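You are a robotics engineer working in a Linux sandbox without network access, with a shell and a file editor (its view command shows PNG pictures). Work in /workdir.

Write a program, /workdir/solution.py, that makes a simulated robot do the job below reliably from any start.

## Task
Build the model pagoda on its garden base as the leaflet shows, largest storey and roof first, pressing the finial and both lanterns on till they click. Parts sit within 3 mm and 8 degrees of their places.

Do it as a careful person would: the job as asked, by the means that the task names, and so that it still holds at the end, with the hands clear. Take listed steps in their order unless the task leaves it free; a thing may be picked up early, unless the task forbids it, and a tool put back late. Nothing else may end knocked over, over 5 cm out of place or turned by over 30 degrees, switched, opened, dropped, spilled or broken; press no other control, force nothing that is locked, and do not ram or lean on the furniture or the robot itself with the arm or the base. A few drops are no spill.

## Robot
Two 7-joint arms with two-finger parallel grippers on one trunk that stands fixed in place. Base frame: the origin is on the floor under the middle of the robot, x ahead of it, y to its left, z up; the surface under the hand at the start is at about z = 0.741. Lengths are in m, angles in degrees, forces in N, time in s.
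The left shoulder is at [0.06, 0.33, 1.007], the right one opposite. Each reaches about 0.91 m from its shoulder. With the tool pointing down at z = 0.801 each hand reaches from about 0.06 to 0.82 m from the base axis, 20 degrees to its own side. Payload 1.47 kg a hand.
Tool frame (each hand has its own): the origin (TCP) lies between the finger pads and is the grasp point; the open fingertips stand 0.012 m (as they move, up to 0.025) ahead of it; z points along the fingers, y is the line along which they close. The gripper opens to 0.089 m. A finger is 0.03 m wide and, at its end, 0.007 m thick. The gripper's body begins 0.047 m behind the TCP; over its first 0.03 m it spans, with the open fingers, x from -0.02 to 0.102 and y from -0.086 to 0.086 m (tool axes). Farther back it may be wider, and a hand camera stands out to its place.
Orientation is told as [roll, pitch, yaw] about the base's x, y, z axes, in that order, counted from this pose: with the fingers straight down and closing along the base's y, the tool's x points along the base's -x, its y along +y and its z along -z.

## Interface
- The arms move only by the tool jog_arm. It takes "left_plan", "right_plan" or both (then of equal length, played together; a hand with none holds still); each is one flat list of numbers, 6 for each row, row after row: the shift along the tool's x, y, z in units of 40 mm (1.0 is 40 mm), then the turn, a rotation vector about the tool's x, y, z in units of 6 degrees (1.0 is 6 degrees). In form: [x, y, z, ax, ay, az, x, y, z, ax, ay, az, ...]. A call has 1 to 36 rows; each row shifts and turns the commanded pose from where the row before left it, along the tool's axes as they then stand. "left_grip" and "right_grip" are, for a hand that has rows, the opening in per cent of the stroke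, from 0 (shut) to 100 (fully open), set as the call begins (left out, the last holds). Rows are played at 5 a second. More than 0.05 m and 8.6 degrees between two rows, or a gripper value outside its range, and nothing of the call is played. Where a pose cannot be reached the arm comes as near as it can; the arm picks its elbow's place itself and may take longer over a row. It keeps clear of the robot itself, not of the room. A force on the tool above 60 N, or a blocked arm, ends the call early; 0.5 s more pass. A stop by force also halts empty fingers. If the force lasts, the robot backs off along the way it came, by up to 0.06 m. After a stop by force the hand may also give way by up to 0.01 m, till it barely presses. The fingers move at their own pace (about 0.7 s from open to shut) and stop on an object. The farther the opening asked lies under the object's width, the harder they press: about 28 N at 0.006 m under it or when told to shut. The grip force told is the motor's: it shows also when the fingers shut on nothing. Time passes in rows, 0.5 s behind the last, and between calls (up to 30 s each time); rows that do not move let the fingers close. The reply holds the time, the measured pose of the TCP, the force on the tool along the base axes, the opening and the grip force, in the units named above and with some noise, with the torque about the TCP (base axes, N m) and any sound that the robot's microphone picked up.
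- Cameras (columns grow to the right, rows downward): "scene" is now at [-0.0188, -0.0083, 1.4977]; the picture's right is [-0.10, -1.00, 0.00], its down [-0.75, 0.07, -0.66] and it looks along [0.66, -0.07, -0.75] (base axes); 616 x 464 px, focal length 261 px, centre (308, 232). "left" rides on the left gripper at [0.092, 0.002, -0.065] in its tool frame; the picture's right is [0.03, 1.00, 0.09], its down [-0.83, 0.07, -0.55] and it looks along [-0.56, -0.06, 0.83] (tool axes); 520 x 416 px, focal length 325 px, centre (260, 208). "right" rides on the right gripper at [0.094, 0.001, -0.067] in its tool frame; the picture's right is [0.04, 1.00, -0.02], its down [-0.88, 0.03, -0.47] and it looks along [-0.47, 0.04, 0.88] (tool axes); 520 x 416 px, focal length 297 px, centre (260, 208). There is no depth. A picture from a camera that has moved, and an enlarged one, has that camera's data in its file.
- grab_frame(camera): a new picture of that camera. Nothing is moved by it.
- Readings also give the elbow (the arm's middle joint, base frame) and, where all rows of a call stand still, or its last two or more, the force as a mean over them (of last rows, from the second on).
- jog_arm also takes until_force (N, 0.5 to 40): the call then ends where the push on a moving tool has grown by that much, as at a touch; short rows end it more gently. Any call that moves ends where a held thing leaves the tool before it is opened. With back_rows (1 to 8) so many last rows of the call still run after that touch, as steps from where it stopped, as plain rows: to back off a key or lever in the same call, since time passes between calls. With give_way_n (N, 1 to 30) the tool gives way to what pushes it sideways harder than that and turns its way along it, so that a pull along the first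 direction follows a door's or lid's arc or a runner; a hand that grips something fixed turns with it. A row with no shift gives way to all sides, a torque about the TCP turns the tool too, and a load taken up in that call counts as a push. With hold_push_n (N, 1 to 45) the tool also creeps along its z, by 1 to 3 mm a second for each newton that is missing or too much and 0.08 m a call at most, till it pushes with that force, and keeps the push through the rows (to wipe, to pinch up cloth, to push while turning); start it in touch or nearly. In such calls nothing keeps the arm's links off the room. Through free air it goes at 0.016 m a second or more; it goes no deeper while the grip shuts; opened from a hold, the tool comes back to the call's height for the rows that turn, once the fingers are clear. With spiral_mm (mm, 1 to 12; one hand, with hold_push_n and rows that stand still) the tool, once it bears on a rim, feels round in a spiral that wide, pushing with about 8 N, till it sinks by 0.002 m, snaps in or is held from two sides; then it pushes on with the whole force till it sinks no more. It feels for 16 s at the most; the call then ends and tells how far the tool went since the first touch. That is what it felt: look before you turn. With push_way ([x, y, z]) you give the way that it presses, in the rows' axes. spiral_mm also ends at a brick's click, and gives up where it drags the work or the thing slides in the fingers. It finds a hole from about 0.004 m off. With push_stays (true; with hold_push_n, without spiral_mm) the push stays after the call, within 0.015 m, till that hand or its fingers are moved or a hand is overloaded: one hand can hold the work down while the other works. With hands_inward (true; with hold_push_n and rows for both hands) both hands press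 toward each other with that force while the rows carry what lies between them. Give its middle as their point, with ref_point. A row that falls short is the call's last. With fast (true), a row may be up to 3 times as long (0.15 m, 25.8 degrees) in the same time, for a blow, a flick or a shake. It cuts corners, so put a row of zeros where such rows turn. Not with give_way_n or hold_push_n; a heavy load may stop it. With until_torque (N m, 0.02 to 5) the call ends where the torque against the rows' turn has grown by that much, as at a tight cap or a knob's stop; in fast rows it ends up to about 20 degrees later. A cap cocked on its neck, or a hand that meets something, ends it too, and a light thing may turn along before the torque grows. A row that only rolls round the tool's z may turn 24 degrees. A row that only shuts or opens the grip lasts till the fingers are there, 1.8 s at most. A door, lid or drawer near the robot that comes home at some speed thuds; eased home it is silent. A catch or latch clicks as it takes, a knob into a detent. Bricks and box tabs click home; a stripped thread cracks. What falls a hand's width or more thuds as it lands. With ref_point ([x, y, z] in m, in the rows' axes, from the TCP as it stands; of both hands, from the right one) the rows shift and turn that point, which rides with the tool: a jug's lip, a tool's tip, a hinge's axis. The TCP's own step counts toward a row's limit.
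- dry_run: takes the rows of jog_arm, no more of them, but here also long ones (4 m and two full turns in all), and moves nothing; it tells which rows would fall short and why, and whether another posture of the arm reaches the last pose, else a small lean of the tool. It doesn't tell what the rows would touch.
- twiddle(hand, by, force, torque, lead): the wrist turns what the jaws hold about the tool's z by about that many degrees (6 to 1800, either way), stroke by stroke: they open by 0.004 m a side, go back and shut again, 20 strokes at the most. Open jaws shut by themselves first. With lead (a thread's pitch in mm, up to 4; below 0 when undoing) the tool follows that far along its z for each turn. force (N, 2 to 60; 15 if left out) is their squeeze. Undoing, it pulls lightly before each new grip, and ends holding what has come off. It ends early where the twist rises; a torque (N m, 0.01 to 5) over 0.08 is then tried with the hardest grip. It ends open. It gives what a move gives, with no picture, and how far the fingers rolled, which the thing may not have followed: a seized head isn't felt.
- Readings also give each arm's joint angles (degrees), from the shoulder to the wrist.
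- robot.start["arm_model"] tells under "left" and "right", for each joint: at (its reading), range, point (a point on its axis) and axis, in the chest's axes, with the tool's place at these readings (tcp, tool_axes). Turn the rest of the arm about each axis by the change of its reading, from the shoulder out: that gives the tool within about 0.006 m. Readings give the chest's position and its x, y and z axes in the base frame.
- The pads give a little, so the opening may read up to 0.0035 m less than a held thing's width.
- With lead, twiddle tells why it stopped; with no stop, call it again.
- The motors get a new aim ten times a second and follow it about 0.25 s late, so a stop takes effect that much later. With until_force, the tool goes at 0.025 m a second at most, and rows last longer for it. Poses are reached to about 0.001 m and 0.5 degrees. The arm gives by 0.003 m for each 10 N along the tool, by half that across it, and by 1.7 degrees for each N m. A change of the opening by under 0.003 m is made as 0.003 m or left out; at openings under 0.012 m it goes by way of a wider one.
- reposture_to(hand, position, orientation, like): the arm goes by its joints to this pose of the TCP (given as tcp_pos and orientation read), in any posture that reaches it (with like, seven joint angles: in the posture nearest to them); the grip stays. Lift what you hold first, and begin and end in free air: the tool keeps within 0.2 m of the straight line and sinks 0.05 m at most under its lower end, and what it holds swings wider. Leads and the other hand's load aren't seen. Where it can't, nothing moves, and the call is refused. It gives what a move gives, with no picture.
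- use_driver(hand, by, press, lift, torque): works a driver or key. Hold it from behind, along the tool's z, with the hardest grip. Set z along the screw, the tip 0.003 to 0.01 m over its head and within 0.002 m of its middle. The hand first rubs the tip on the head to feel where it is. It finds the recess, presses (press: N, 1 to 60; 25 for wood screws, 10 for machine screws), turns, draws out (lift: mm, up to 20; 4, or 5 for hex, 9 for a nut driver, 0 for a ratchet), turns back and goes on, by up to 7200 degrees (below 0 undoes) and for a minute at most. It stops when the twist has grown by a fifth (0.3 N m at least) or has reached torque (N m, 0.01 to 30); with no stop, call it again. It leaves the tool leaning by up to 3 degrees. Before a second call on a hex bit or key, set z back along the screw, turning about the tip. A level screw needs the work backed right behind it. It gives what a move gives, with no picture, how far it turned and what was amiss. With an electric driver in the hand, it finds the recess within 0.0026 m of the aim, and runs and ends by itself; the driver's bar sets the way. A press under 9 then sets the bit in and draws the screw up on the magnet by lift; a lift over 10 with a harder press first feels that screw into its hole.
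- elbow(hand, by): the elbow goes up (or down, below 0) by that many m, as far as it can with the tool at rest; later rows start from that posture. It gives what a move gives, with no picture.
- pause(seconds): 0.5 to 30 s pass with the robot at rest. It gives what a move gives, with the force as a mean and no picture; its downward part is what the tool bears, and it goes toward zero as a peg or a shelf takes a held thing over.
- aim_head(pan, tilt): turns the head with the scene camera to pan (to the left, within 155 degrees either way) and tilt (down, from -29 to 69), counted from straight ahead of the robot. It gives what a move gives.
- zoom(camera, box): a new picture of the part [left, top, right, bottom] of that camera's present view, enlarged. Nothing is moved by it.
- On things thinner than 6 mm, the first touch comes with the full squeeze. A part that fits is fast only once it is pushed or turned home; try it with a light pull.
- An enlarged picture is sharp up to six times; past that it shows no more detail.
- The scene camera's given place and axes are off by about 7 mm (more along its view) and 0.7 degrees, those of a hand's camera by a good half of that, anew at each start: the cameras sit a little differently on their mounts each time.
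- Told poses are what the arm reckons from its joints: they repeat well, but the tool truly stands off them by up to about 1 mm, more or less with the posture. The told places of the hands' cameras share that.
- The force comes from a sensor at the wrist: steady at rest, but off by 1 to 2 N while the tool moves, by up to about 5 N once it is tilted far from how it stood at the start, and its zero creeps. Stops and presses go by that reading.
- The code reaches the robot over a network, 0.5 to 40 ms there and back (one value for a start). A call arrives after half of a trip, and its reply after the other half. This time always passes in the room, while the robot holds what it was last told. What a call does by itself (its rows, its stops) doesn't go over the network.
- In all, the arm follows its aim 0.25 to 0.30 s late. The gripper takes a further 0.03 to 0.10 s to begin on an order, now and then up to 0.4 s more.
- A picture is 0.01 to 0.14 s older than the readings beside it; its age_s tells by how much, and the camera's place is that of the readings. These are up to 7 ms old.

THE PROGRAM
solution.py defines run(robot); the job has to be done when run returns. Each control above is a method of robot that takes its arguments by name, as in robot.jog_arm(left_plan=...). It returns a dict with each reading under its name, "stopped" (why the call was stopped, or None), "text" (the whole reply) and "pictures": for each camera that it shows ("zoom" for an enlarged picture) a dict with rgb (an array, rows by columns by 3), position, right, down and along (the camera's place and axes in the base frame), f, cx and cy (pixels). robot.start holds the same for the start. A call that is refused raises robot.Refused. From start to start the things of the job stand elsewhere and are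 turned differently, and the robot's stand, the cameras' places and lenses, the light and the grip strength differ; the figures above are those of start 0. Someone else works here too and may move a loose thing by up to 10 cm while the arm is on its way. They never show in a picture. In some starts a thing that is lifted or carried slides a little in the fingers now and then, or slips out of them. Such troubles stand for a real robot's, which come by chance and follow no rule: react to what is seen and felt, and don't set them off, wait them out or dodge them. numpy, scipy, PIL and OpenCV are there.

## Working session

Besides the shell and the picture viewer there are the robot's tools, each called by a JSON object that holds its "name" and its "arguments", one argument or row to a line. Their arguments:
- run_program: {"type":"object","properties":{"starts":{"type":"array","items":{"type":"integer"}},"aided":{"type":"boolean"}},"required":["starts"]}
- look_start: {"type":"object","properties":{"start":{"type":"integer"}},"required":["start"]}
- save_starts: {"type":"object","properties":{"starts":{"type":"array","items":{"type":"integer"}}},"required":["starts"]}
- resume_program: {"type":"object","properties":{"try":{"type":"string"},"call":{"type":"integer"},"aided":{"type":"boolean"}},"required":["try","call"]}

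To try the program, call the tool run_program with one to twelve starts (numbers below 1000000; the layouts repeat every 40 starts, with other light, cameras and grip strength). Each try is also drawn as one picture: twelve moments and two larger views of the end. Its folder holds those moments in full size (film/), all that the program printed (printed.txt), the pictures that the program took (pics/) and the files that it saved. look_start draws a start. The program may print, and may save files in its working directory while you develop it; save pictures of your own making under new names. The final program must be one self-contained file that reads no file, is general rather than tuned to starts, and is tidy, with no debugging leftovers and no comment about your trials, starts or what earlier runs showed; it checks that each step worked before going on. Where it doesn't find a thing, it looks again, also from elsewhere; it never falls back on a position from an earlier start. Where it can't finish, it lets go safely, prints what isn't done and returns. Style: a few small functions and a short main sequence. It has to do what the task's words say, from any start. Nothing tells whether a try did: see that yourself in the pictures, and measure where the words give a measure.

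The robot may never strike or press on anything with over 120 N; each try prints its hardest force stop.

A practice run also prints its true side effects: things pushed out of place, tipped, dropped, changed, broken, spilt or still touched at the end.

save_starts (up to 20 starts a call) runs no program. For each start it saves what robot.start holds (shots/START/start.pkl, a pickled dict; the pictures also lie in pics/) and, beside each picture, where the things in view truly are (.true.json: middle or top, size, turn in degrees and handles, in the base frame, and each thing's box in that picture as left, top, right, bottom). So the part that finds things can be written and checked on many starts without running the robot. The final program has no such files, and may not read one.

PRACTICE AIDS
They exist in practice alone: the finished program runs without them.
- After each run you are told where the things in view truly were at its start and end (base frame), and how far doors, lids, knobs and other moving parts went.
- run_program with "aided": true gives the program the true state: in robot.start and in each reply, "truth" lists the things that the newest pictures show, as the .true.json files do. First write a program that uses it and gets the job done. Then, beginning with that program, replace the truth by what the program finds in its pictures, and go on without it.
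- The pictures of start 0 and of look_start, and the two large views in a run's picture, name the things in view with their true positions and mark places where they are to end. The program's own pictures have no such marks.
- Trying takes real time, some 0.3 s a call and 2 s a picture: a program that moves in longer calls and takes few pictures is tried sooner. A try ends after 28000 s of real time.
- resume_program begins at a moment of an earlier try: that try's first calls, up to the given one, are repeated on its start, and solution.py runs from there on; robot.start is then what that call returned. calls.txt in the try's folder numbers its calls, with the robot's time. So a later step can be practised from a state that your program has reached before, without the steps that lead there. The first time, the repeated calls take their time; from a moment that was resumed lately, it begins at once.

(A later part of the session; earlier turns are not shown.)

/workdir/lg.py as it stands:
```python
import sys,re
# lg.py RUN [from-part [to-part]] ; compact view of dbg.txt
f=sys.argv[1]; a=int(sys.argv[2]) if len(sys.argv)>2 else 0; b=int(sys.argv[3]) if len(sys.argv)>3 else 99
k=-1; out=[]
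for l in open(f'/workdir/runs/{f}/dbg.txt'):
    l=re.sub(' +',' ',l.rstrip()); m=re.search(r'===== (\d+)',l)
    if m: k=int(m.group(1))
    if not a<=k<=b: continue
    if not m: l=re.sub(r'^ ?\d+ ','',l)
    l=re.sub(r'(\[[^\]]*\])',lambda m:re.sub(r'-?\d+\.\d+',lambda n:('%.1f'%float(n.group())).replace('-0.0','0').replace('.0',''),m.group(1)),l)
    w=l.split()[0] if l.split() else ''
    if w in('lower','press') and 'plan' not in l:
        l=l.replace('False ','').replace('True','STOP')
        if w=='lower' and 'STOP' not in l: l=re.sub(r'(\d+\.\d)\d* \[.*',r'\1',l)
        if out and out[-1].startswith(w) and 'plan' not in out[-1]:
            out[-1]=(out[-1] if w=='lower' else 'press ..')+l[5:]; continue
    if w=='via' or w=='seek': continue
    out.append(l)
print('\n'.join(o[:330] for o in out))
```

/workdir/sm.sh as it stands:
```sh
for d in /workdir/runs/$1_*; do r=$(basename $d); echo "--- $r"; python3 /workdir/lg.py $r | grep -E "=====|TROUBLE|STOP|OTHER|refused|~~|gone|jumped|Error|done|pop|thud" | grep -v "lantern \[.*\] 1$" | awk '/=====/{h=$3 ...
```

```bash
cd /workdir && ls && wc -l src/*.py && sh sm.sh 029 2>&1 | head -150
```

```text
bak
build.py
data
dev
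ed.py
lg.py
mk.py
mont.py
pics
runs
shots
sm.sh
solution.py
src
start0
tab.py
tab2.py
  162 src/a_geometry.py
  168 src/b_shapes.py
  187 src/c_vision.py
   99 src/c_vmatch.py
   94 src/d_kinematics.py
  249 src/e_robot.py
  140 src/f_setup.py
  131 src/g_survey.py
   79 src/h_look.py
  172 src/i_plan.py
  262 src/j_act.py
 1743 total
--- 029_start0
[0 left lantern] lower STOP [-0.2 -0.1] 4.832 [0.5 0.1 0.3] STOP [-0.2 -0.2] 4.832 [0.4 0.2 -0.1] STOP [0.1 -0.2] 4.732 [-0.1 -0.3 0.3] [0 0
[1 right lantern] TROUBLE there is no room to grip the right lantern
      7 TROUBLE there is no room to grip the right lantern
done 367.100
--- 029_start1
[0 left lantern] lower STOP [0 0] 1.496 [0.1 0.3 0.8]
[1 right lantern] refused right <583.5 -256.4 853.2 y-66.8 t143.1> [-14.6 6.3 6.1 130.9 24.6 37.8 96.7] [12.4 11.6 2.4 142.8 29.7 -12.5 46.1
OTHER POSTURE [-14.6 6.3 6.1 130.9 24.6 37.8 96.7] [12.4 11.6 2.4 142.8 29.7 -12.5 46.1] [17.7 11.3 -7.1 144.6 9.4 -12.8 64]
[3 storey 1] !! 329 reposture_to [[heard thud]] stopped (right hand): the held thing left the tool; the commanded pose is now the measured o
~~ 329 reposture_to pagoda storey [13. -5. 0.] 1
TROUBLE the fingers do not hold the storey 1 as they should
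[8 roof 3] OTHER POSTURE [4.9 -4.2 -6 153.9 -23.5 -32.2 47.4] [12.1 4.3 -9.7 163.5 -31.7 -69.8 67.1] [70.8 12.1 -70.2 162.3 -33.7 -74.4 77.4
[9 storey 4] OTHER POSTURE [4.4 -13.8 -8.3 156.5 -23.8 -24.2 3.2] [11.5 -7.7 -12.7 167.5 -33.4 -62 9.6] [-35.6 -8.4 33 166.7 -35.4 -65.5 15.
[13 pillar call] ~~ 886 jog_arm pagoda storey [2. 1. 0.] 1
~~ 888 jog_arm pagoda storey [-3. -1. 0.] 1
[16 finial call] lower STOP [-0.1 -0.6] 3.686 [-1.2 -0.7 1.7] [0.8 0.7] 3.6 [0.8 0.2] 3.4 [-0.5 0.3] 3.7
TROUBLE the finial does not go in
lower [0 -0.1] 4.0 [1.1 -0.3] 3.7 [-0.2 -0.2] 4.0 STOP [0.3 0.1] 3.907 [-1.2 -0.7 1.5]
jumped [0.3 0.5]
lower [0.2 0.4] 3.7 [0.4 -0.1] 3.9 [0.8 -0.1] 4.0 STOP [-0.2 0.5] 3.870 [-1.1 -0.6 1.6]
lower [0.4 -0.5] 3.9 [0.3 -0.8] 4.0 [0 0.1] 4.0 STOP [0.6 -0.1] 4.195 [-1.1 -0.5 1.4]
TROUBLE the finial does not go in
lower STOP [-0.1 0.1] 4.380 [-4.7 0.5 0.2] STOP [0.9 -1] 4.579 [-4.3 0.6 0.2]
~~ 1265 jog_arm ringed spire [ 0. -2. 0.] 1
~~ 1266 jog_arm ringed spire [-1. 2. 0.] 1
lower STOP [-0.3 0.7] 4.522 [-4.5 0.4 0] STOP [-0.5 -0.1] 4.380 [-4.9 0.5 0.3]
~~ 1306 jog_arm ringed spire [ 0. -2. 0.] 1
TROUBLE the finial does not go in
lower STOP [0.2 -0.4] 5.088 [-4.2 0.9 0.1] STOP [0.6 -0.5] 4.740 [-4.6 0.9 -0.2] STOP [-0.5 1.5] 4.650 [-4.3 0.7 0.3] STOP [0.2 -0.8] 5.044 
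lower STOP [-0.1 -0.2] 4.417 [-4.5 0.6 0.5] [0.4 -0.2] 4.2 [-0.4 1.1] 4.3 [0.3 -1.3] 4.5
--- 029_start11
[0 left lantern] gone storey 2 0.174
[1 right lantern] TROUBLE there is no room to grip the right lantern
      7 TROUBLE there is no room to grip the right lantern
done 378.900
--- 029_start12
[0 left lantern] lower STOP [0.1 0.1] 1.331 [-0.1 0.2 1]
[1 right lantern] TROUBLE the fingers do not hold the right lantern as they should
[2 stair call] jumped [0.4 0.6]
[3 storey 1] OTHER POSTURE [9.2 -8.4 -4.5 157.1 -3 11.1 2.6] [31.6 1.4 -5.2 145.3 -31.9 41.7 43] [14.2 1.4 12.2 145.4 -32.6 41.7 43.5]
[4 roof 1] TROUBLE the fingers met something on their way to the roof 1
[7 storey 3] OTHER POSTURE [12.4 4 -2.3 143.6 -14.6 -29 -44.6] [22.9 15.4 -6.1 150.1 -21.5 -66.9 -53.1] [55.8 20.5 -41.5 148.9 -23.5 -70.7 -
[9 storey 4] OTHER POSTURE [22.7 17.6 2.9 133 -0.3 -31.4 -47.8] [37.9 33.2 0 136.1 1.2 -69.3 -60.2] [62.6 36.7 -28.5 136.2 -0.8 -69 -43]
jumped [0.4 0.5]
[10 roof 4] OTHER POSTURE [12.6 -4.4 -3.8 143.6 -18.7 -21.6 -40.5] [22.6 4.3 -6.9 150.2 -25.1 -56.6 -48.8] [45.1 4.8 -30.1 149.9 -26.4 -57.1
[11 storey 5] OTHER POSTURE [27.4 11.8 -2.6 134.4 -1.2 -26.2 -46.3] [38 26 0 138.1 1.3 -64.2 -60.3] [15.9 28.4 25.4 137.9 4.4 -64.6 -73]
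[12 roof 5] TROUBLE the fingers do not hold the roof 5 as they should
[13 pillar call] OTHER POSTURE [3.3 4.9 -0.2 106.1 8 28.8 37.7] [-18.1 -25.1 6 150.9 13.2 -26.2 51.8] [-35 -26.5 14.4 151 -9.2 -25.8 74]
OTHER POSTURE [26.2 11.2 -1.1 126.6 -0.8 -17.7 -1.2] [38.8 25.7 -0.1 127.8 2.4 -53.4 -1.1] [18 27.6 24.9 127.5 6.8 -53.7 -14.5]
TROUBLE the pillar cannot be lined up with its place
OTHER POSTURE [26.1 11.1 -0.5 126.6 1.3 -17.7 -3.1] [38.8 25.6 -0.1 127.8 2.4 -53.4 -1.1] [18.4 27.6 24.6 127.5 6.9 -53.7 -14.3]
jumped [0.5 0.5]
[14 spire block] OTHER POSTURE [19.2 0.6 7.9 135 2.6 -16.6 -4.2] [40 10.8 -0.1 138.8 4.1 -49.7 -2.1] [9.8 12.8 33.4 138.5 9 -50.3 -11.8]
[15 ringed spire] OTHER POSTURE [23.4 -1.2 4 134.9 4.3 -14.1 -5.8] [40 8.7 0 138.6 4.4 -47.4 -2.4] [-26.3 36.6 84.2 135.2 26.5 -56 -50.8]
[16 finial call] TROUBLE there is no room to grip the finial
      7 TROUBLE there is no room to grip the finial
done 1533.200
--- 029_start13
[1 right lantern] TROUBLE there is no room to grip the right lantern
      7 TROUBLE there is no room to grip the right lantern
done 316.300
--- 029_start2
[4 roof 1] lower STOP [0.5 -0.2] 3.962 [-0.3 0.7 -0.4] STOP [0.7 0.4] 3.764 [-0.6 0.5 -0.3] [-0.6 0.5] 0.1
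[6 roof 2] OTHER POSTURE [4.5 4 3.3 138.9 -14.6 -24 1.3] [19.3 16.1 -5.7 143.9 -23.6 -62 9.5] [41.6 18.4 -30.1 143.1 -25.6 -64.3 17.6]
[7 storey 3] OTHER POSTURE [6.5 1.7 0.5 139.1 -18.5 -23.2 4.6] [19.1 12.3 -5.8 143.9 -25 -58.5 11.1] [47.6 15.3 -36.7 143.2 -27.4 -61.6 19.5
[8 roof 3] OTHER POSTURE [9.6 -0.9 -2.6 138.9 -18.1 -20.3 5.3] [19 9.4 -6 143.7 -26.2 -55.6 12.7] [52.6 12.8 -41.8 142.8 -28.3 -58.7 20.6]
[9 storey 4] OTHER POSTURE [19.5 -15.9 -8 149 -12.8 -14.5 -44.3] [29.4 -10.5 -11.2 156.9 -21.5 -47.7 -50.2] [-11.4 -11.2 26.1 156.2 -27.3 -5
[11 storey 5] TROUBLE the fingers met something on their way to the storey 5
OTHER POSTURE [23.7 0.7 5.2 140.5 5.9 -22 -50.4] [42.7 11.3 0 145.9 9.4 -57.5 -63.7] [99.3 22.5 -63.9 146.3 -1.2 -56.4 -39.1]
[13 pillar call] TROUBLE the pillar cannot be lined up with its place
jumped [0.2 0.6]
refused right <678.3 97.5 1299.9 y36.2 t129.8> [-3.1 17 6.6 95.3 10.7 21.7 -16.4] [34.1 36.9 0.5 33.2 1.2 59.8 -1.9] reposture_to was refuse
lower STOP [0.4 1.1] 8.829 [0.3 0.2 0.9] STOP [0.4 1.3] 8.953 [0 0.5 0.3]
~~ 948 jog_arm pagoda storey [ 0. -2. 0.] 1
[16 finial call] TROUBLE the finial does not go in
lower [0.7 0.2] 3.9 STOP [0.6 0.6] 3.717 [-0.1 0.4 1.1] [-0.4 -0.4] 3.6
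~~ 1179 jog_arm ringed spire [-1. -2. 0.] 1
~~ 1196 jog_arm ringed spire [2. 0. 0.] 1
~~ 1212 jog_arm pagoda roof [ 0. -2. 0.] 1
      3 TROUBLE the finial does not go in
~~ 1470 jog_arm pagoda storey [ 2. 0. -1.] 1
~~ 1472 jog_arm pagoda roof [2. 0. 0.] pagoda roof [2. 1. 0.] heart pillar [ 2. -1. 0.] spire block [3. 0. 0.] 5
~~ 1473 jog_arm pagoda roof [-2. 0. 0.] spire block [-2. 0. 0.] ringed spire [-2. 0. 0.] 3
~~ 1474 jog_arm pagoda roof [-2. 0. 0.] 1
~~ 1475 jog_arm heart pillar [-2. 0. 0.] 1
      2 TROUBLE the finial does not go in
~~ 1679 jog_arm pagoda roof [ 0. -2. -1.] spire block [ 0. -2. 0.] ringed spire [ 0. -2. 0.] 3
--- 029_start4
[7 storey 3] OTHER POSTURE [3 -0.1 -5.3 145.6 -21.4 -27.9 -42.3] [8.5 10.2 -7.8 152.6 -30.4 -65.5 -50] [40.6 13.9 -41.7 151.5 -32.1 -69.1 -4
[8 roof 3] OTHER POSTURE [3.3 -2.4 -5.5 147.3 -21.3 -27.1 3.7] [9.4 7.3 -8.1 154.9 -28.7 -64.6 9.5] [63.6 17.5 -66 153.1 -32.1 -70.9 24.3]
[13 pillar call] OTHER POSTURE [2.1 18.1 3.1 121.2 8.4 -22.4 43.4] [-0.2 13.7 0 143.9 6.4 -57.6 57.5] [-59.3 31.7 69.6 142 18.2 -62.8 23.7]
~~ 831 jog_arm heart pillar [0. 2. 0.] 1
jumped [0.5 0.5]
~~ 860 jog_arm pagoda storey [0. 2. 0.] 1
lower STOP [0.2 0.6] 9.377 [-0.6 0.1 0.3] [0 0.5] 1.6
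[14 spire block] ~~ 929 jog_arm pagoda storey [-2. -1. 0.] 1
[16 finial call] TROUBLE there is no room to grip the finial
      7 TROUBLE there is no room to grip the finial
done 1287.100
--- 029_start5
[1 right lantern] lower STOP [0.3 -0.1] 4.817 [0 0.9 0] STOP [0.2 -0.6] 4.329 [-0.2 0.8 -0.1] STOP [0.4 -0.1] 4.436 [0.3 0.6 -0.3] STOP [0.1
lower STOP [0.6 -0.1] 4.181 [0 0.5 -0.2] STOP [-0.4 -1] 5.081 [0.1 0.3 0.2] [1.2 0.2] 1.9
[2 stair call] lower STOP [-0.5 0.1] 3.894 [-0.1 0 0.5] [0.2 -0.2] 0.6
[3 storey 1] lower [0.2 -0.3] 2.2 STOP [-0.5 -0.6] 1.958 [-0.2 0.4 -0.8] [0.3 0.2] 0.3
[7 storey 3] OTHER POSTURE [12.1 -3.9 -4.8 146.4 -19.6 -24.5 -41.5] [20.8 5.2 -7.3 153.8 -26.3 -61 -50.1] [121.6 -69.9 -78.3 154.7 22.8 -58.
[9 storey 4] OTHER POSTURE [14.3 -9.6 -7.1 146.1 -20.5 -19.3 -39.9] [21.2 -2.3 -8.6 153.1 -29.8 -53.7 -46.1] [-2.9 -2 15.2 153 -30.1 -54.5 -
[15 ringed spire] OTHER POSTURE [-0.4 -2.8 4.7 135.7 28.1 44.5 -92.8] [29.6 2.4 -0.5 138.7 -20.8 55.9 -2.2] [11.8 2.5 17.3 138.7 -21.8 55.9 
[16 finial call] lower STOP [0.3 -0.5] 3.667 [0.5 -0.1 1.2] [0.3 1.2] 3.5 [-0.7 0.3] 3.6 [-0.4 -0.9] 3.7
lower [-1.2 -0.3] 3.9 STOP [1.2 0.2] 3.975 [0.3 -0.2 1.4] [-1.2 1.4] 3.7 [0.1 -0.8] 3.7
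refused right <734.4 -58.8 1010.6 y-57.6 t123.7> [39.6 22.5 11.8 105.3 60.8 -62.5 -47.5] [20.6 25.1 6 104.3 30.7 -6.5 43.4] reposture_to was
OTHER POSTURE [39.6 22.5 11.8 105.3 60.8 -62.5 -47.5] [20.6 25.1 6 104.3 30.7 -6.5 43.4] [31.6 26.1 -3.9 99.2 61.4 -3 17.1]
TROUBLE the finial does not go in
~~ 1117 jog_arm ringed spire [-1. -2. 0.] 1
~~ 1120 jog_arm ringed spire [0. 2. 0.] 1
~~ 1155 jog_arm spire block [-2. 0. 1.] 1
refused right <736.4 -56.4 1012.2 y-58.0 t122.7> [41.7 23.7 10.5 104.2 61.8 -64.9 -48.3] [21.6 25.6 5.5 103.8 31.4 -7.9 42.6] reposture_to w
OTHER POSTURE [41.7 23.7 10.5 104.2 61.8 -64.9 -48.3] [21.6 25.6 5.5 103.8 31.4 -7.9 42.6] [29.6 26.4 -0.9 98.7 62.6 -5.1 14.7]
TROUBLE the finial does not go in
lower [-0.4 0.6] 3.9 STOP [1 -0.4] 3.931 [0.2 -0.1 1.3] [-0.6 0.7] 3.8 [-0.5 -0.4] 4.0
lower [-0.1 -0.7] 4.1 STOP [1.1 -0.2] 4.148 [0 0 1.4] STOP [-0.5 1.4] 4.216 [0.3 0.3 1.2] [-0.7 -0.1] 4.0
refused right <735.7 -58.0 1012.5 y-57.7 t123.2> [40.7 23.1 11.1 104.3 61.7 -63.2 -48.2] [21.1 25.3 5.8 104 31.3 -7.1 42.6] reposture_to was
OTHER POSTURE [40.7 23.1 11.1 104.3 61.7 -63.2 -48.2] [21.1 25.3 5.8 104 31.3 -7.1 42.6] [31.1 26.2 -2.9 98.8 63 -3.9 15]
TROUBLE the finial does not go in
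OTHER POSTURE [4.2 27.3 -1.8 103.8 3.2 47.7 129.7] [21.4 25 5.7 104.3 32 -7.6 41] [17.3 29.6 -6.1 97.2 -4.9 43.3 121]
TROUBLE the right arm did not get where it should: stopped (right hand): the held thing left the tool; the commanded pose is now the measure
--- 029_start6
[0 left lantern] lower STOP [0.3 -1] 4.880 [0.5 -0.1 0.6] [-0.1 0.1] 1.8
[1 right lantern] TROUBLE there is no room to grip the right lantern
      7 TROUBLE there is no room to grip the right lantern
done 298.100
--- 029_start8
[1 right lantern] lower STOP [-0.6 -0.5] 5.721 [-0.3 0.8 0.9] STOP [0.7 0.8] 6.133 [-0.4 0.4 1.1] STOP [-0.5 -0.1] 5.780 [-0.5 0.8 0.5] STOP
lower STOP [0.6 -0.3] 6.022 [-0.6 0.5 1.1] STOP [-0.6 0] 5.384 [-0.8 0.4 0.4] STOP [0 -0.2] 5.375 [-0.3 0.9 0.7] STOP [1.3 0] 6.125 [-0.6 0.
lower STOP [0.6 -0.2] 6.439 [-0.6 0.4 1.2] [-0.5 0.3] 1.8
[2 stair call] TROUBLE there is no room to grip the stair
      7 TROUBLE there is no room to grip the stair
done 473.300
```

```bash
cd /workdir && cat src/a_geometry.py src/b_shapes.py
```

```text
import contextlib
import copy
import functools
import heapq
import itertools
from dataclasses import dataclass, replace

import cv2
import numpy as np
from scipy.spatial.transform import Rotation

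MM = 0.001
UP = np.array([0.0, 0.0, 1.0])
HANDS = ("left", "right")
OPEN = 0.089


class Trouble(Exception):
    """A step did not work."""


# ---------------------------------------------------------------- poses (4 x 4 matrices)

def first(items):
    return items[0]


def unit(v):
    v = np.asarray(v, float)
    return v / np.maximum(np.linalg.norm(v, axis=-1, keepdims=True), 1e-12)


def frame(position=(0, 0, 0), axes=np.eye(3)):
    pose = np.eye(4)
    pose[:3, :3], pose[:3, 3] = axes, position
    return pose


def shift(x=0.0, y=0.0, z=0.0):
    return frame((x, y, z))


def turn(axis, degrees):
    i, j = {"x": (1, 2), "y": (2, 0), "z": (0, 1)}[axis]
    pose, angle = np.eye(4), np.radians(degrees)
    pose[i, i] = pose[j, j] = np.cos(angle)
    pose[j, i], pose[i, j] = np.sin(angle), -np.sin(angle)
    return pose


def twist(v):
    """The pose given by a shift and a rotation vector."""
    return frame(v[:3], Rotation.from_rotvec(v[3:6]).as_matrix())


def untwist(pose):
    return np.r_[pose[:3, 3], Rotation.from_matrix(pose[:3, :3]).as_rotvec()]


def inverse(pose):
    return frame(-pose[:3, :3].T @ pose[:3, 3], pose[:3, :3].T)


def apply(pose, points):
    return np.asarray(points, float) @ pose[:3, :3].T + pose[:3, 3]


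def blend(a, b, share):
    return a @ twist(untwist(inverse(a) @ b) * share)


def apart(a, b):
    """Distance and angle between two poses."""
    v = untwist(inverse(a) @ b)
    return np.linalg.norm(v[:3]), np.degrees(np.linalg.norm(v[3:]))


def angle(a, b):
    return np.degrees(np.arccos(np.clip(unit(a) @ unit(b), -1, 1)))


def bearing(v):
    return np.degrees(np.arctan2(v[1], v[0]))


def level(pose):
    return frame(pose[:3, 3]) @ turn("z", bearing(pose[:3, 0]))


def wrap(degrees, period=360.0):
    return (degrees + period / 2) % period - period / 2


# ---------------------------------------------------------------- meshes for seeing, boxes for keeping clear

class Mesh:
    """Coloured quadrilaterals with the edges between them; 'plain' faces only hide things."""

    def __init__(self, pieces, mm):
        points, faces, self.colours, lined = [], [], [], []
        for piece_points, piece_faces, colours, plain in pieces:
            faces += [[i + len(points) for i in face] for face in piece_faces]
            points += list(piece_points)
            self.colours += colours
            lined += [not plain] * len(piece_faces)
        self.points, self.faces = np.array(points, float) * mm, np.array(faces)
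        self.colours = np.array(self.colours)
        corners = self.points[self.faces]
        self.normals = unit(np.cross(corners[:, 2] - corners[:, 0], corners[:, 3] - corners[:, 1]))
        shared = {}
        for k in np.flatnonzero(lined):
            for i, j in zip(faces[k], np.roll(faces[k], 1)):
                if np.abs(self.points[i] - self.points[j]).max() > 1e-7:
                    shared.setdefault((min(i, j), max(i, j)), []).append(k)
        self.edges = np.array(list(shared)).reshape(-1, 2).astype(int)
        self.sides = np.array([(k[0], k[-1]) for k in shared.values()]).reshape(-1, 2).astype(int)
        a, b = self.sides.T
        self.border = a == b
        self.sharp = ((self.normals[a] * self.normals[b]).sum(1) < 0.8) | (self.colours[a] != self.colours[b])
        self.low, self.high = self.points.min(0), self.points.max(0)


def lathe(profile, colours, sides=4, at=(0, 0), stretch=0.0):
    """Sweeps (radius, height) pairs round a square or a circle, which may be stretched along x."""
    phase = (np.arange(sides) + 0.5) * 2 * np.pi / sides
    ring = np.c_[np.cos(phase), np.sin(phase)] * (2 ** 0.5 if sides == 4 else 1.002)
    points = [(at[0] + r * x + stretch * np.sign(x), at[1] + r * y, z) for r, z in profile for x, y in ring]
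    faces = [[k * sides + i, k * sides + (i + 1) % sides, (k + 1) * sides + (i + 1) % sides, (k + 1) * sides + i]
             for k in range(len(profile) - 1) for i in range(sides)]
    return points, faces, list(np.repeat(np.broadcast_to(colours, len(profile) - 1), sides)), False


def patch(corners, colour, plain=False):
    return corners, [[0, 1, 2, 3]], [colour], plain


def box(x, y, z):
    """A box between these limits (mm; one number means either way), as the map from a cube."""
    limits = np.array([(-v, v) if np.isscalar(v) else sorted(v) for v in (x, y, z)]) * MM
    return frame(limits.mean(1), np.diag(np.ptp(limits, axis=1) / 2))


def box_faces(boxes):
    points, faces = lathe([(1, -1), (1, 1)], "any")[:2]
    cube = np.array(points)[faces + [[3, 2, 1, 0], [4, 5, 6, 7]]]
    return np.concatenate([apply(one, cube) for one in boxes])


def clearances(moving, fixed, most=20 * MM):
    """For each set of moving boxes and each fixed box, the gap between them (below 0: they overlap)."""
    if len(moving) > 200:
        return np.concatenate([clearances(half, fixed, most) for half in np.array_split(moving, 2)])
    offsets = moving[:, :, None, :3, 3] - fixed[:, :3, 3]
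    spans = np.abs(moving[..., :3, :3]).sum(-1)[:, :, None] + np.abs(fixed[:, :3, :3]).sum(-1)
    k, a, b = np.nonzero((np.abs(offsets) - spans < most).all(-1))
    edges = np.concatenate([moving[k, a, :3, :3], fixed[b, :3, :3]], 2)
    ways = unit(edges.transpose(0, 2, 1))
    ways = np.concatenate([ways, unit(np.cross(ways[:, :3, None], ways[:, None, 3:]).reshape(-1, 9, 3) + 1e-9)], 1)
    gaps = np.abs(ways @ offsets[k, a, b, :, None])[..., 0] - np.abs(ways @ edges).sum(2)
    result = np.full((len(moving), len(fixed)), most)
    np.minimum.at(result, (k, b), gaps.max(1))
    return result
# ---------------------------------------------------------------- the kit (mm at nominal size, from each foot up)

ROUND = 30


@dataclass
class Shape:
    pieces: list
    boxes: list
    colour: str = "any"
    period: int = 360      # it looks the same after a turn by so many degrees
    bands: tuple = ()      # where it can be gripped: (width, length, lowest, highest[, frame])
    seat: float = 0.0      # the height at which it bears the next part
    entry: float = 0.0     # how far above the seat that part first meets it
    leans: tuple = (0,)    # how far its axis leans in each way that it can rest


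def tiers(*steps):
    """Stacked square boxes, each given by its half width and its top."""
    return [box(half, half, (low, high)) for (half, high), (_, low) in zip(steps, ((0, 0),) + steps)]


def by_the_ends(length):
    return length, 0, 0, 0, shift(z=length / 2 * MM) @ turn("x", 90)


def storey(half, height):
    top = height + 5.85
    walls = lathe([(5.25, 0), (half - 0.8, 0), (half, 0.8), (half, height), (9.35, height), (9.35, top - 1.2),
                   (8.15, top), (6.45, top), (5.25, top - 1.2), (5.25, 0)], ["orange"] * 4 + ["wood"] * 4 + ["any"])
    columns, rows = ((-0.843, -0.414), (-0.3, 0.3), (0.414, 0.843)), ((0.752, 0.928), (0.194, 0.667), (0.119, 0.66))
    panels = [(*columns[k], *rows[0], "white") for k in range(3)] + [(*columns[k], *rows[1], "white") for k in (0, 2)]
    painted = [patch(apply(turn("z", side), np.array([(1, a, c), (1, b, c), (1, b, d), (1, a, d)])
                           * (half + 0.08, half, height)), colour)
               for a, b, c, d, colour in panels + [(*columns[1], *rows[2], "any")] for side in range(0, 360, 90)]
    return Shape([walls, *painted], tiers((half, height), (9.35, top)), "orange", 90,
                 ((2 * half, 2 * half, 0, height),), height, 5.9, (0, 90))


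def roof(eave, held, colour):
    rim, inner = held + 3.5, held + 0.45
    profile = [(9.7, 0), (eave - 0.3, 0), (eave, 3.2), (rim, 13.65), (rim, 20.15), (inner + 1.2, 20.15), (inner, 18.9),
               (inner, 11.5), (9.7, 11.5), (9.7, 0)]
    colours = ["any", "any", "slate"] + [colour] * 4 + ["slate", "any"]
    return Shape([lathe(profile, colours)], tiers((eave, 8.5), ((eave + rim) / 2, 13.3), (rim, 20.15)), "slate", 90,
                 ((2 * rim, 2 * rim, 13.6, 20.15),), 11.5, 8.65)


def stair():
    side = [(10.56, 0.8), (-10.56, 0.8), (-10.56, 5.7), (-5.25, 5.7), (-5.25, 9.6), (0, 9.6), (0, 13.4), (10.56, 13.4)]
    steps = ([(x, y, z) for x, z in side for y in (-14.4, 14.4)],
             [[i + 1, i, (i + 2) % 16, (i + 3) % 16] for i in range(0, 16, 2)], ["stone"] * 8, False)
    flanks = [patch([(a, 14.4 * s, 0), (b, 14.4 * s, 0), (b, 14.4 * s, z), (a, 14.4 * s, z)][::-s], "stone", True)
              for s in (-1, 1) for (a, z), (b, _) in zip(side[2::2], side[3::2])]
    return Shape([steps, *flanks], [box(10.6, 14.4, (0, 13.4))], "stone", 360, ((28.8, 16, 0, 11), (21.1, 28, 1, 5.7, turn("z", 90))))


def lantern():
    profile = [(3.1, 0), (8.65, 0), (8.65, 7.7), (4.3, 9.6), (4.3, 16.3), (7.7, 18.25), (7.7, 20.2), (5.8, 20.2),
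               (5.8, 26.85), (10.1, 26.85), (10.1, 28.35), (2.9, 32.65), (2.9, 34.55), (0.55, 37.5), (0, 37.5)]
    return Shape([lathe(profile, ["stone"] * 7 + ["any"] + ["stone"] * 6, 20)], tiers((9.2, 31), (3, 37.5)),
                 "stone", ROUND, ((20.2, 0, 26, 29), (17.3, 0, 0, 7.7), by_the_ends(37.5)), leans=(0, 86))


def block():
    profile = [(4, 0), (10.75, 0), (11.52, 0.8), (11.52, 11.55), (2.8, 11.55), (2.8, 1.1), (4, 0)]
    return Shape([lathe(profile, "gold")], tiers((11.52, 11.55)), "gold", 90, ((23.05, 23, 0, 11.5),), 11.55)


def ringed_spire():
    profile = [(2.8, 0), (8.65, 0), (8.65, 1.9), (4.5, 5.75), (4.5, 8), (7.85, 8), (7.85, 9.45), (6.3, 34.9),
               (6.3, 36.3), (4.5, 36.3), (4.5, 38.4), (2.8, 38.4), (2.8, 0)]
    colours = ["gold"] * 5 + ["any", "gold", "any"] + ["gold"] * 3 + ["any"]
    return Shape([lathe(profile, colours, 20)], tiers((8.65, 5), (7.4, 30), (6.2, 36.3), (4.5, 38.4)), "gold", ROUND,
                 ((14.4, 0, 8, 36), by_the_ends(38.4)), 38.4, leans=(0, 94))


def finial():
    profile = [(2.8, 0), (6.7, 0), (6.7, 8.65), (3.85, 10.55), (6.5, 14.4), (5.75, 18.25), (3.2, 21.2), (0.6, 24), (0, 24)]
    return Shape([lathe(profile, "gold", 20)], tiers((6.7, 20), (4, 24)), "gold", ROUND, ((13.4, 0, 0, 8.65), by_the_ends(24)),
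                 leans=(0, 92))


def pillar():
    profile = [(0, 0), (3.6, 0), (4.8, 1.5), (4.8, 202.2), (2.4, 202.2), (2.4, 261.7), (1.1, 263.2), (0, 263.2)]
    return Shape([lathe(profile, ["wood"] * 4 + ["gold"] * 3, 20)], tiers((4.8, 202.2), (2.4, 263.2)), "gold", ROUND,
                 ((4.8, 0, 225, 262),))


def holder():
    return Shape([lathe([(19, 0), (19, 28), (5.6, 28), (5.6, 0)], "wood")], tiers((19, 28)), "wood", 90)


def garden_base():
    rounding = [(66.8 + 2.1 * np.cos(a), 8 + 2.1 * np.sin(a)) for a in np.radians([0, 30, 60, 90])]
    ground = lathe([(68.9, 1.5), *rounding, (65.25, 10.1), (65.25, 13.44), (0, 13.44)], ["any"] * 6 + ["gravel"],
                   at=(-21.1, 0), stretch=12.45)
    plinth = lathe([(36.46, 13.44), (36.46, 24.96), (29.74, 24.96), (29.74, 26.9), (26.5, 26.9), (25.3, 25.7),
                    (25.3, 24.96), (6.5, 24.96), (5.24, 23.75), (5.24, 13.44)], ["stone"] * 8 + ["any"])
    pegs = [lathe([(2.82, 13.44), (2.82, 18.25), (1.8, 19.2), (0, 19.2)], "any", 16, (-81.5, y)) for y in (-48, 48)]
    recess = patch([(-58.65, -14.9, 13.5), (-36.5, -14.9, 13.5), (-36.5, 14.9, 13.5), (-58.65, 14.9, 13.5)], "any")
    boxes = [box((-102.5, 60.3), 69, (0, 13.44)), box(36.5, 36.5, (0, 25)), box(30, 30, (0, 26.9)),
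             box((-85, -78), (45, 51), (0, 19.2)), box((-85, -78), (-51, -45), (0, 19.2))]
    return Shape([ground, plinth, *pegs, recess], boxes, "gravel", 360, (), 24.96, 2)


def cutting_mat():
    top = patch([(-114.3, -416, 0), (114.3, -416, 0), (114.3, 416, 0), (-114.3, 416, 0)], "any")
    return Shape([top], [box(114.5, 416.5, (-50, 0))])


def surroundings():
    """The desk, the leaflet and room for the desk's other things, counted from the garden base."""
    boxes = [box((-200, 460), 900, (-700, -7)), box((-460, -200), 900, (-700, -35)),
             shift(0.1035, 0, -0.007) @ turn("y", 26) @ box((0, 150), (-495, -15), (-20, 310)),
             box((100, 190), (-60, 900), (-7, 22)), box((190, 460), 900, (-7, 150)), box((390, 460), 900, (0, 900)),
             box((-45, 90), (475, 900), (-7, 80)), box((-30, 80), (500, 900), (-7, 115)),
             box((-140, 190), (-900, -550), (-7, 40)),
             box((-460, 460), (-900, -780), (-700, 900)), box((-200, 460), (-900, -630), (220, 900))]
    return Shape([patch([(-200, -900, -7), (460, -900, -7), (460, 900, -7), (-200, 900, -7)], "any")], boxes)


def unexplored():
    """Room for the loose parts while none has been found."""
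    return np.array([box(200, 550, (0, 55)), box((-10, 90), (-440, -330), (0, 290))])


def kit():
    """The parts in the leaflet's order."""
    halves, heights = (24.96, 22.56, 20.16, 17.76, 15.36, 11.52), (32.64, 25.92, 25.92, 25.92, 25.92)
    shapes = {"left lantern": lantern(), "right lantern": lantern(), "stair": stair()}
    for k in range(5):
        shapes[f"storey {k + 1}"] = storey(halves[k], heights[k])
        shapes[f"roof {k + 1}"] = roof(49.9 - 3.84 * k, halves[k + 1], "red" if k < 4 else "gold")
    return {**shapes, "pillar": pillar(), "spire block": block(), "ringed spire": ringed_spire(), "finial": finial()}


class Thing:
    """A shape at its true size, and where it is."""

    def __init__(self, name, shape, scale=1.0, pose=None):
        self.name, self.shape, self.pose, self.mm = name, shape, pose, scale * MM
        self.mesh = Mesh(shape.pieces, self.mm)
        self.boxes = np.diag([scale, scale, scale, 1]) @ np.array(shape.boxes)
        self.middle = (self.mesh.low + self.mesh.high) / 2
        self.radius = np.linalg.norm(self.mesh.points - self.middle, axis=1).max()
        self.long = bool(self.mesh.high[2] > 0.1)

    def centre(self):
        return apply(self.pose, self.middle)

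    def points(self):
        return apply(self.pose, self.mesh.points)

    def faces(self):
        return self.points()[self.mesh.faces]

    def top(self):
        return apply(self.pose, UP * self.mesh.high)

    def handle(self):
        """Centre and radius of the thing, or of its upper end if it is long."""
        return (self.top() - 0.035 * self.pose[:3, 2], 0.04) if self.long else (self.centre(), self.radius)

    def at(self, pose):
        twin = copy.copy(self)
        twin.pose = pose
        return twin
```

```bash
cd /workdir && cat src/i_plan.py
```

```text
# ---------------------------------------------------------------- where parts go and how to hold them

HOVER = 25 * MM


@dataclass
class Place:
    """Where a part is to go."""
    support: Thing
    offset: np.ndarray      # the part's pose in the support's frame
    entry: float = 0.0      # how far above that it first meets anything
    guide: Thing = None     # what it meets there, if not the support
    clicks: bool = False
    drop: float = 0.0       # how far above its seat it is let go
    slant: float = 0.0      # how much its way down leans toward the front

    def pose(self, height=0.0):
        pose = level(self.support.pose) @ shift(-self.slant * max(0, height - self.entry), 0, height) @ self.offset
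        if self.guide:
            pose[:2, 3] += (self.guide.top() - pose[:3, 3])[:2] * np.clip(height / self.entry, 0, 1)
        return pose


def places(rig):
    """The place of each part in the model."""
    base, mm = rig.base, rig.base.mm
    left, right, steps, *tower, pole, cap, spire, tip = rig.parts
    return {left: Place(base, shift(-81.5 * mm, 48 * mm, 13.44 * mm), 5.8 * mm, clicks=True, drop=1.5 * mm),
            right: Place(base, shift(-81.5 * mm, -48 * mm, 13.44 * mm), 5.8 * mm, clicks=True, drop=1.5 * mm),
            steps: Place(base, shift(-47.6 * mm, 0, 9.1 * mm), 3.6 * mm, drop=1 * mm, slant=0.13),
            **{part: Place(below, shift(z=below.shape.seat * mm), below.shape.entry * mm)
               for below, part in zip([base] + tower, tower)},
            pole: Place(base, shift(z=13.44 * mm), 209 * mm, tower[-2], drop=1.5 * mm),
            cap: Place(tower[-1], shift(z=tower[-1].shape.seat * mm), 57.8 * mm, pole, drop=7.5 * mm),
            spire: Place(cap, shift(z=cap.shape.seat * mm), 46.3 * mm, pole, drop=1 * mm),
            tip: Place(spire, shift(z=spire.shape.seat * mm), 7.9 * mm, pole, clicks=True, drop=2 * mm)}


class Grips:
    """The ways to hold a part: tool poses in its frame, by turn about its axis and by kind of grip."""

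    def __init__(self, part):
        self.part, self.turns, kinds = part, np.arange(0, 360, min(part.shape.period, 180)), []
        for group, (band, pitch) in enumerate(itertools.product(part.shape.bands, range(-120, 121, 10))):
            width, length, low, high = np.array(band[:4]) * part.mm
            spots = np.stack(np.meshgrid(np.linspace(-0.47, 0.47, 15) * length, 0,
                                         np.linspace(-0.47, 0.47, 15) * (high - low)), -1).reshape(-1, 3)
            side, _, ahead = apply(inverse(attitude(0, pitch)), spots).T
            middle = (band[4:] or [np.eye(4)])[0] @ shift(z=(low + high) / 2)
            pads = max(1, max(length, 12 * MM) * (high - low) / (30 * 12 * MM ** 2))
            for aside, depth in itertools.product(np.arange(-12, 13, 4) * MM, np.r_[-8:0:2, 0:6, 6:19:2] * MM):
                cover = np.clip(np.minimum(depth - ahead, 15 * MM - np.abs(side - aside)) / (3 * MM) - 0.25, 0, 1)
                if cover.max() > 0.5 and cover.mean() * pads > 0.1:
                    weakness = 0.4 / min(cover.mean() * pads, 1) + abs(cover @ spots[:, 0]) / cover.sum() / 0.01
                    weakness += abs(aside) / 0.05 + ((pitch - 10) / 100) ** 2 + (high == low)
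                    tool = middle @ attitude(0, pitch) @ shift(aside, 0, depth - fingertips(width))
                    kinds.append((tool, width, weakness, group))
        tools, self.widths, self.weakness, groups = map(np.array, zip(*kinds))
        self.tools = np.array([turn("z", degrees) @ tools for degrees in self.turns])
        _, self.leaders, self.groups = np.unique(groups, return_index=True, return_inverse=True)

    def costs(self, rig, pose, rise, without=()):
        """How ill each arm, turn and kind of grip suits the part at this pose and up to so far above it."""
        tools, fixed = pose @ self.tools, rig.obstacles([self.part, *without])
        leaders = tools[:, self.leaders].reshape(-1, 4, 4)
        costs = np.array([(arm.effort(leaders, fixed) + arm.effort(shift(z=rise) @ leaders, fixed)) / 2
                          for arm in rig.arms]).reshape(2, len(tools), -1)[..., self.groups]
        for k, width in itertools.product(range(len(tools)), set(self.widths)):
            chosen = np.flatnonzero(np.isfinite(costs[:, k]).any(0) & (self.widths == width))
            costs[:, k, chosen] += crowding(tools[k, chosen], width, 2.5 * MM, fixed)
            own = clearances(tools[k, chosen, None] @ hand_boxes(width + 4 * MM), pose @ self.part.boxes, MM)
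            costs[:, k, chosen[own.min(1) < 0.3 * MM]] = np.inf
        return costs


def crowding(tools, width, gap, fixed):
    """How near the hand comes to obstacles on its way down, with the fingers on a part or opened by a gap."""
    hand = tools[:, None] @ np.concatenate([hand_boxes(width + 2 * gap), hand_boxes(width)[:2]])
    gaps = clearances(hand, fixed, 10 * MM)
    for rise in (30 * MM, 60 * MM):
        free = gaps.min(1) > 0
        gaps[free] = np.minimum(gaps[free], clearances(hand[free], shift(z=-rise) @ fixed, 14 * MM) - 4 * MM)
    return np.where(gaps.min(1) < 0.3 * MM, np.inf, 1.5 * ((1 - gaps / (10 * MM)) ** 4).sum(1))


@dataclass
class Move:
    """A part's way from where it lies to a place."""
    cost: float
    part: Thing
    arm: Arm
    tool: np.ndarray        # in the part's frame
    width: float
    place: Place


def best_move(rig, grips, pose, taking, leaving, place):
    """The cheapest grip that serves for both taking a part from a pose and leaving it at a place."""
    turns = grips.turns - grips.turns[:, None]
    unlike = np.where(turns % grips.part.shape.period, np.inf, 0)[..., None]
    moves = []
    for arm, costs in zip(rig.arms, taking[:, :, None] + leaving[:, None] + unlike + grips.weakness):
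        take, leave, kind = np.unravel_index(np.argsort(costs, axis=None)[:150], costs.shape)
        ends = np.r_[shift(z=2 * HOVER) @ pose @ grips.tools[take, kind],
                     place.pose(place.entry + HOVER) @ grips.tools[leave, kind]]
        costs = costs[take, leave, kind] + 0.1 * arm.effort(ends, rig.obstacles(rig.parts)).reshape(2, -1).sum(0)
        k = costs.argmin()
        moves.append(Move(costs[k], grips.part, arm, grips.tools[take[k], kind[k]], grips.widths[kind[k]],
                          replace(place, offset=place.offset @ turn("z", turns[take[k], leave[k]]))))
    return min(moves, key=lambda move: move.cost)


def free_places(rig, part):
    """Places on the mat where a part has room to rest, in the ways that it can."""
    spots = np.stack(np.meshgrid(np.arange(-0.08, 0.081, 0.02), np.arange(-0.34, 0.341, 0.02), 0), -1).reshape(-1, 3)
    posts = np.array([rig.mat.pose @ frame(spot) @ box(1, 1, (5, 100)) for spot in spots])[:, None]
    room = clearances(posts, rig.obstacles(rig.things[:2]), 0.09).min(1) - 0.03 * np.abs(spots[:, 1])
    for _ in range(3):
        spot = spots[room.argmax()]
        if room.max() > part.radius:
            for lean in part.shape.leans:
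                for yaw in (0, 180) if lean or part.shape.period == 360 else (0,):
                    yield Place(rig.mat, resting(part, spot, yaw, lean))
        room[np.linalg.norm(spots - spot, axis=1) < 0.08] = -1


def plan(rig, part, place):
    """The next move toward getting a part to its place: straight there, by way of a better grip, or making room."""
    grips = Grips(part)
    taking, leaving = grips.costs(rig, part.pose, 2 * HOVER), grips.costs(rig, place.pose(place.drop), place.entry + HOVER)
    moves = [best_move(rig, grips, part.pose, taking, leaving, place)]
    DBG('  plan', part.name, moves[0].cost, (taking + grips.weakness).min((1, 2)), (leaving + grips.weakness).min((1, 2)))
    if moves[0].cost > 5.5 and np.isfinite(taking).any() and not part.long:
        for stop in free_places(rig, part):
            resting_there = grips.costs(rig, stop.pose(), 2 * HOVER)
            moves.append(best_move(rig, grips, part.pose, taking, resting_there, stop))
            moves[-1].cost += best_move(rig, grips, stop.pose(), resting_there, leaving, place).cost
            DBG('  via', stop.pose(), moves[-1].cost)
    if min(move.cost for move in moves) > 7:
        for other in rig.loose():
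            if other is not part and not other.long and np.linalg.norm(other.centre() - part.centre()) < 0.1:
                freed = best_move(rig, grips, part.pose, grips.costs(rig, part.pose, 2 * HOVER, [other]), leaving, place)
                if freed.cost < 5:
                    moves += [replace(move, cost=move.cost + freed.cost) for move in moves_aside(rig, other)]
                    DBG('  aside', other.name, moves[-1].cost)
    move = min(moves, key=lambda move: move.cost)
    if np.isinf(move.cost):
        raise Trouble(f"there is no room to grip the {part.name}")
    return move


def moves_aside(rig, part):
    grips = Grips(part)
    taking = grips.costs(rig, part.pose, 2 * HOVER)
    return [best_move(rig, grips, part.pose, taking, grips.costs(rig, stop.pose(), 2 * HOVER), stop)
            for stop in free_places(rig, part) if angle(stop.offset[:3, 2], UP) < angle(part.pose[:3, 2], UP) + 45]


def plan_press(rig, part):
    """How the edges of the fingers, a little apart, can bear on both sides of a part's point."""
    width, fixed = 6.5 * part.mm, rig.obstacles([part])
    ways = list(itertools.product(range(0, 360, 15), (0, 90, -90), (0, 10, -10, 20, -20)))
    tools = np.array([frame(part.top()) @ attitude(heading, tilt + lean)
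                      @ shift(15 * MM * np.sign(tilt), 0, 12 * MM * bool(tilt) - fingertips(width))
                      for heading, tilt, lean in ways])
    costs = [arm.effort(tools, fixed) + arm.effort(shift(z=2 * HOVER) @ tools, fixed) for arm in rig.arms]
    costs += crowding(shift(z=-6 * MM) @ tools, width, 0, fixed) + np.abs(ways) @ (0, 0.003, 0.05)
    arm, k = np.unravel_index(costs.argmin(), costs.shape)
    DBG('  press plan', arm, ways[k], costs.min())
    if np.isinf(costs.min()):
        raise Trouble(f"there is no room to press the {part.name}")
    return Move(costs.min(), part, rig.arms[arm], inverse(part.pose) @ tools[k], width, None)
```

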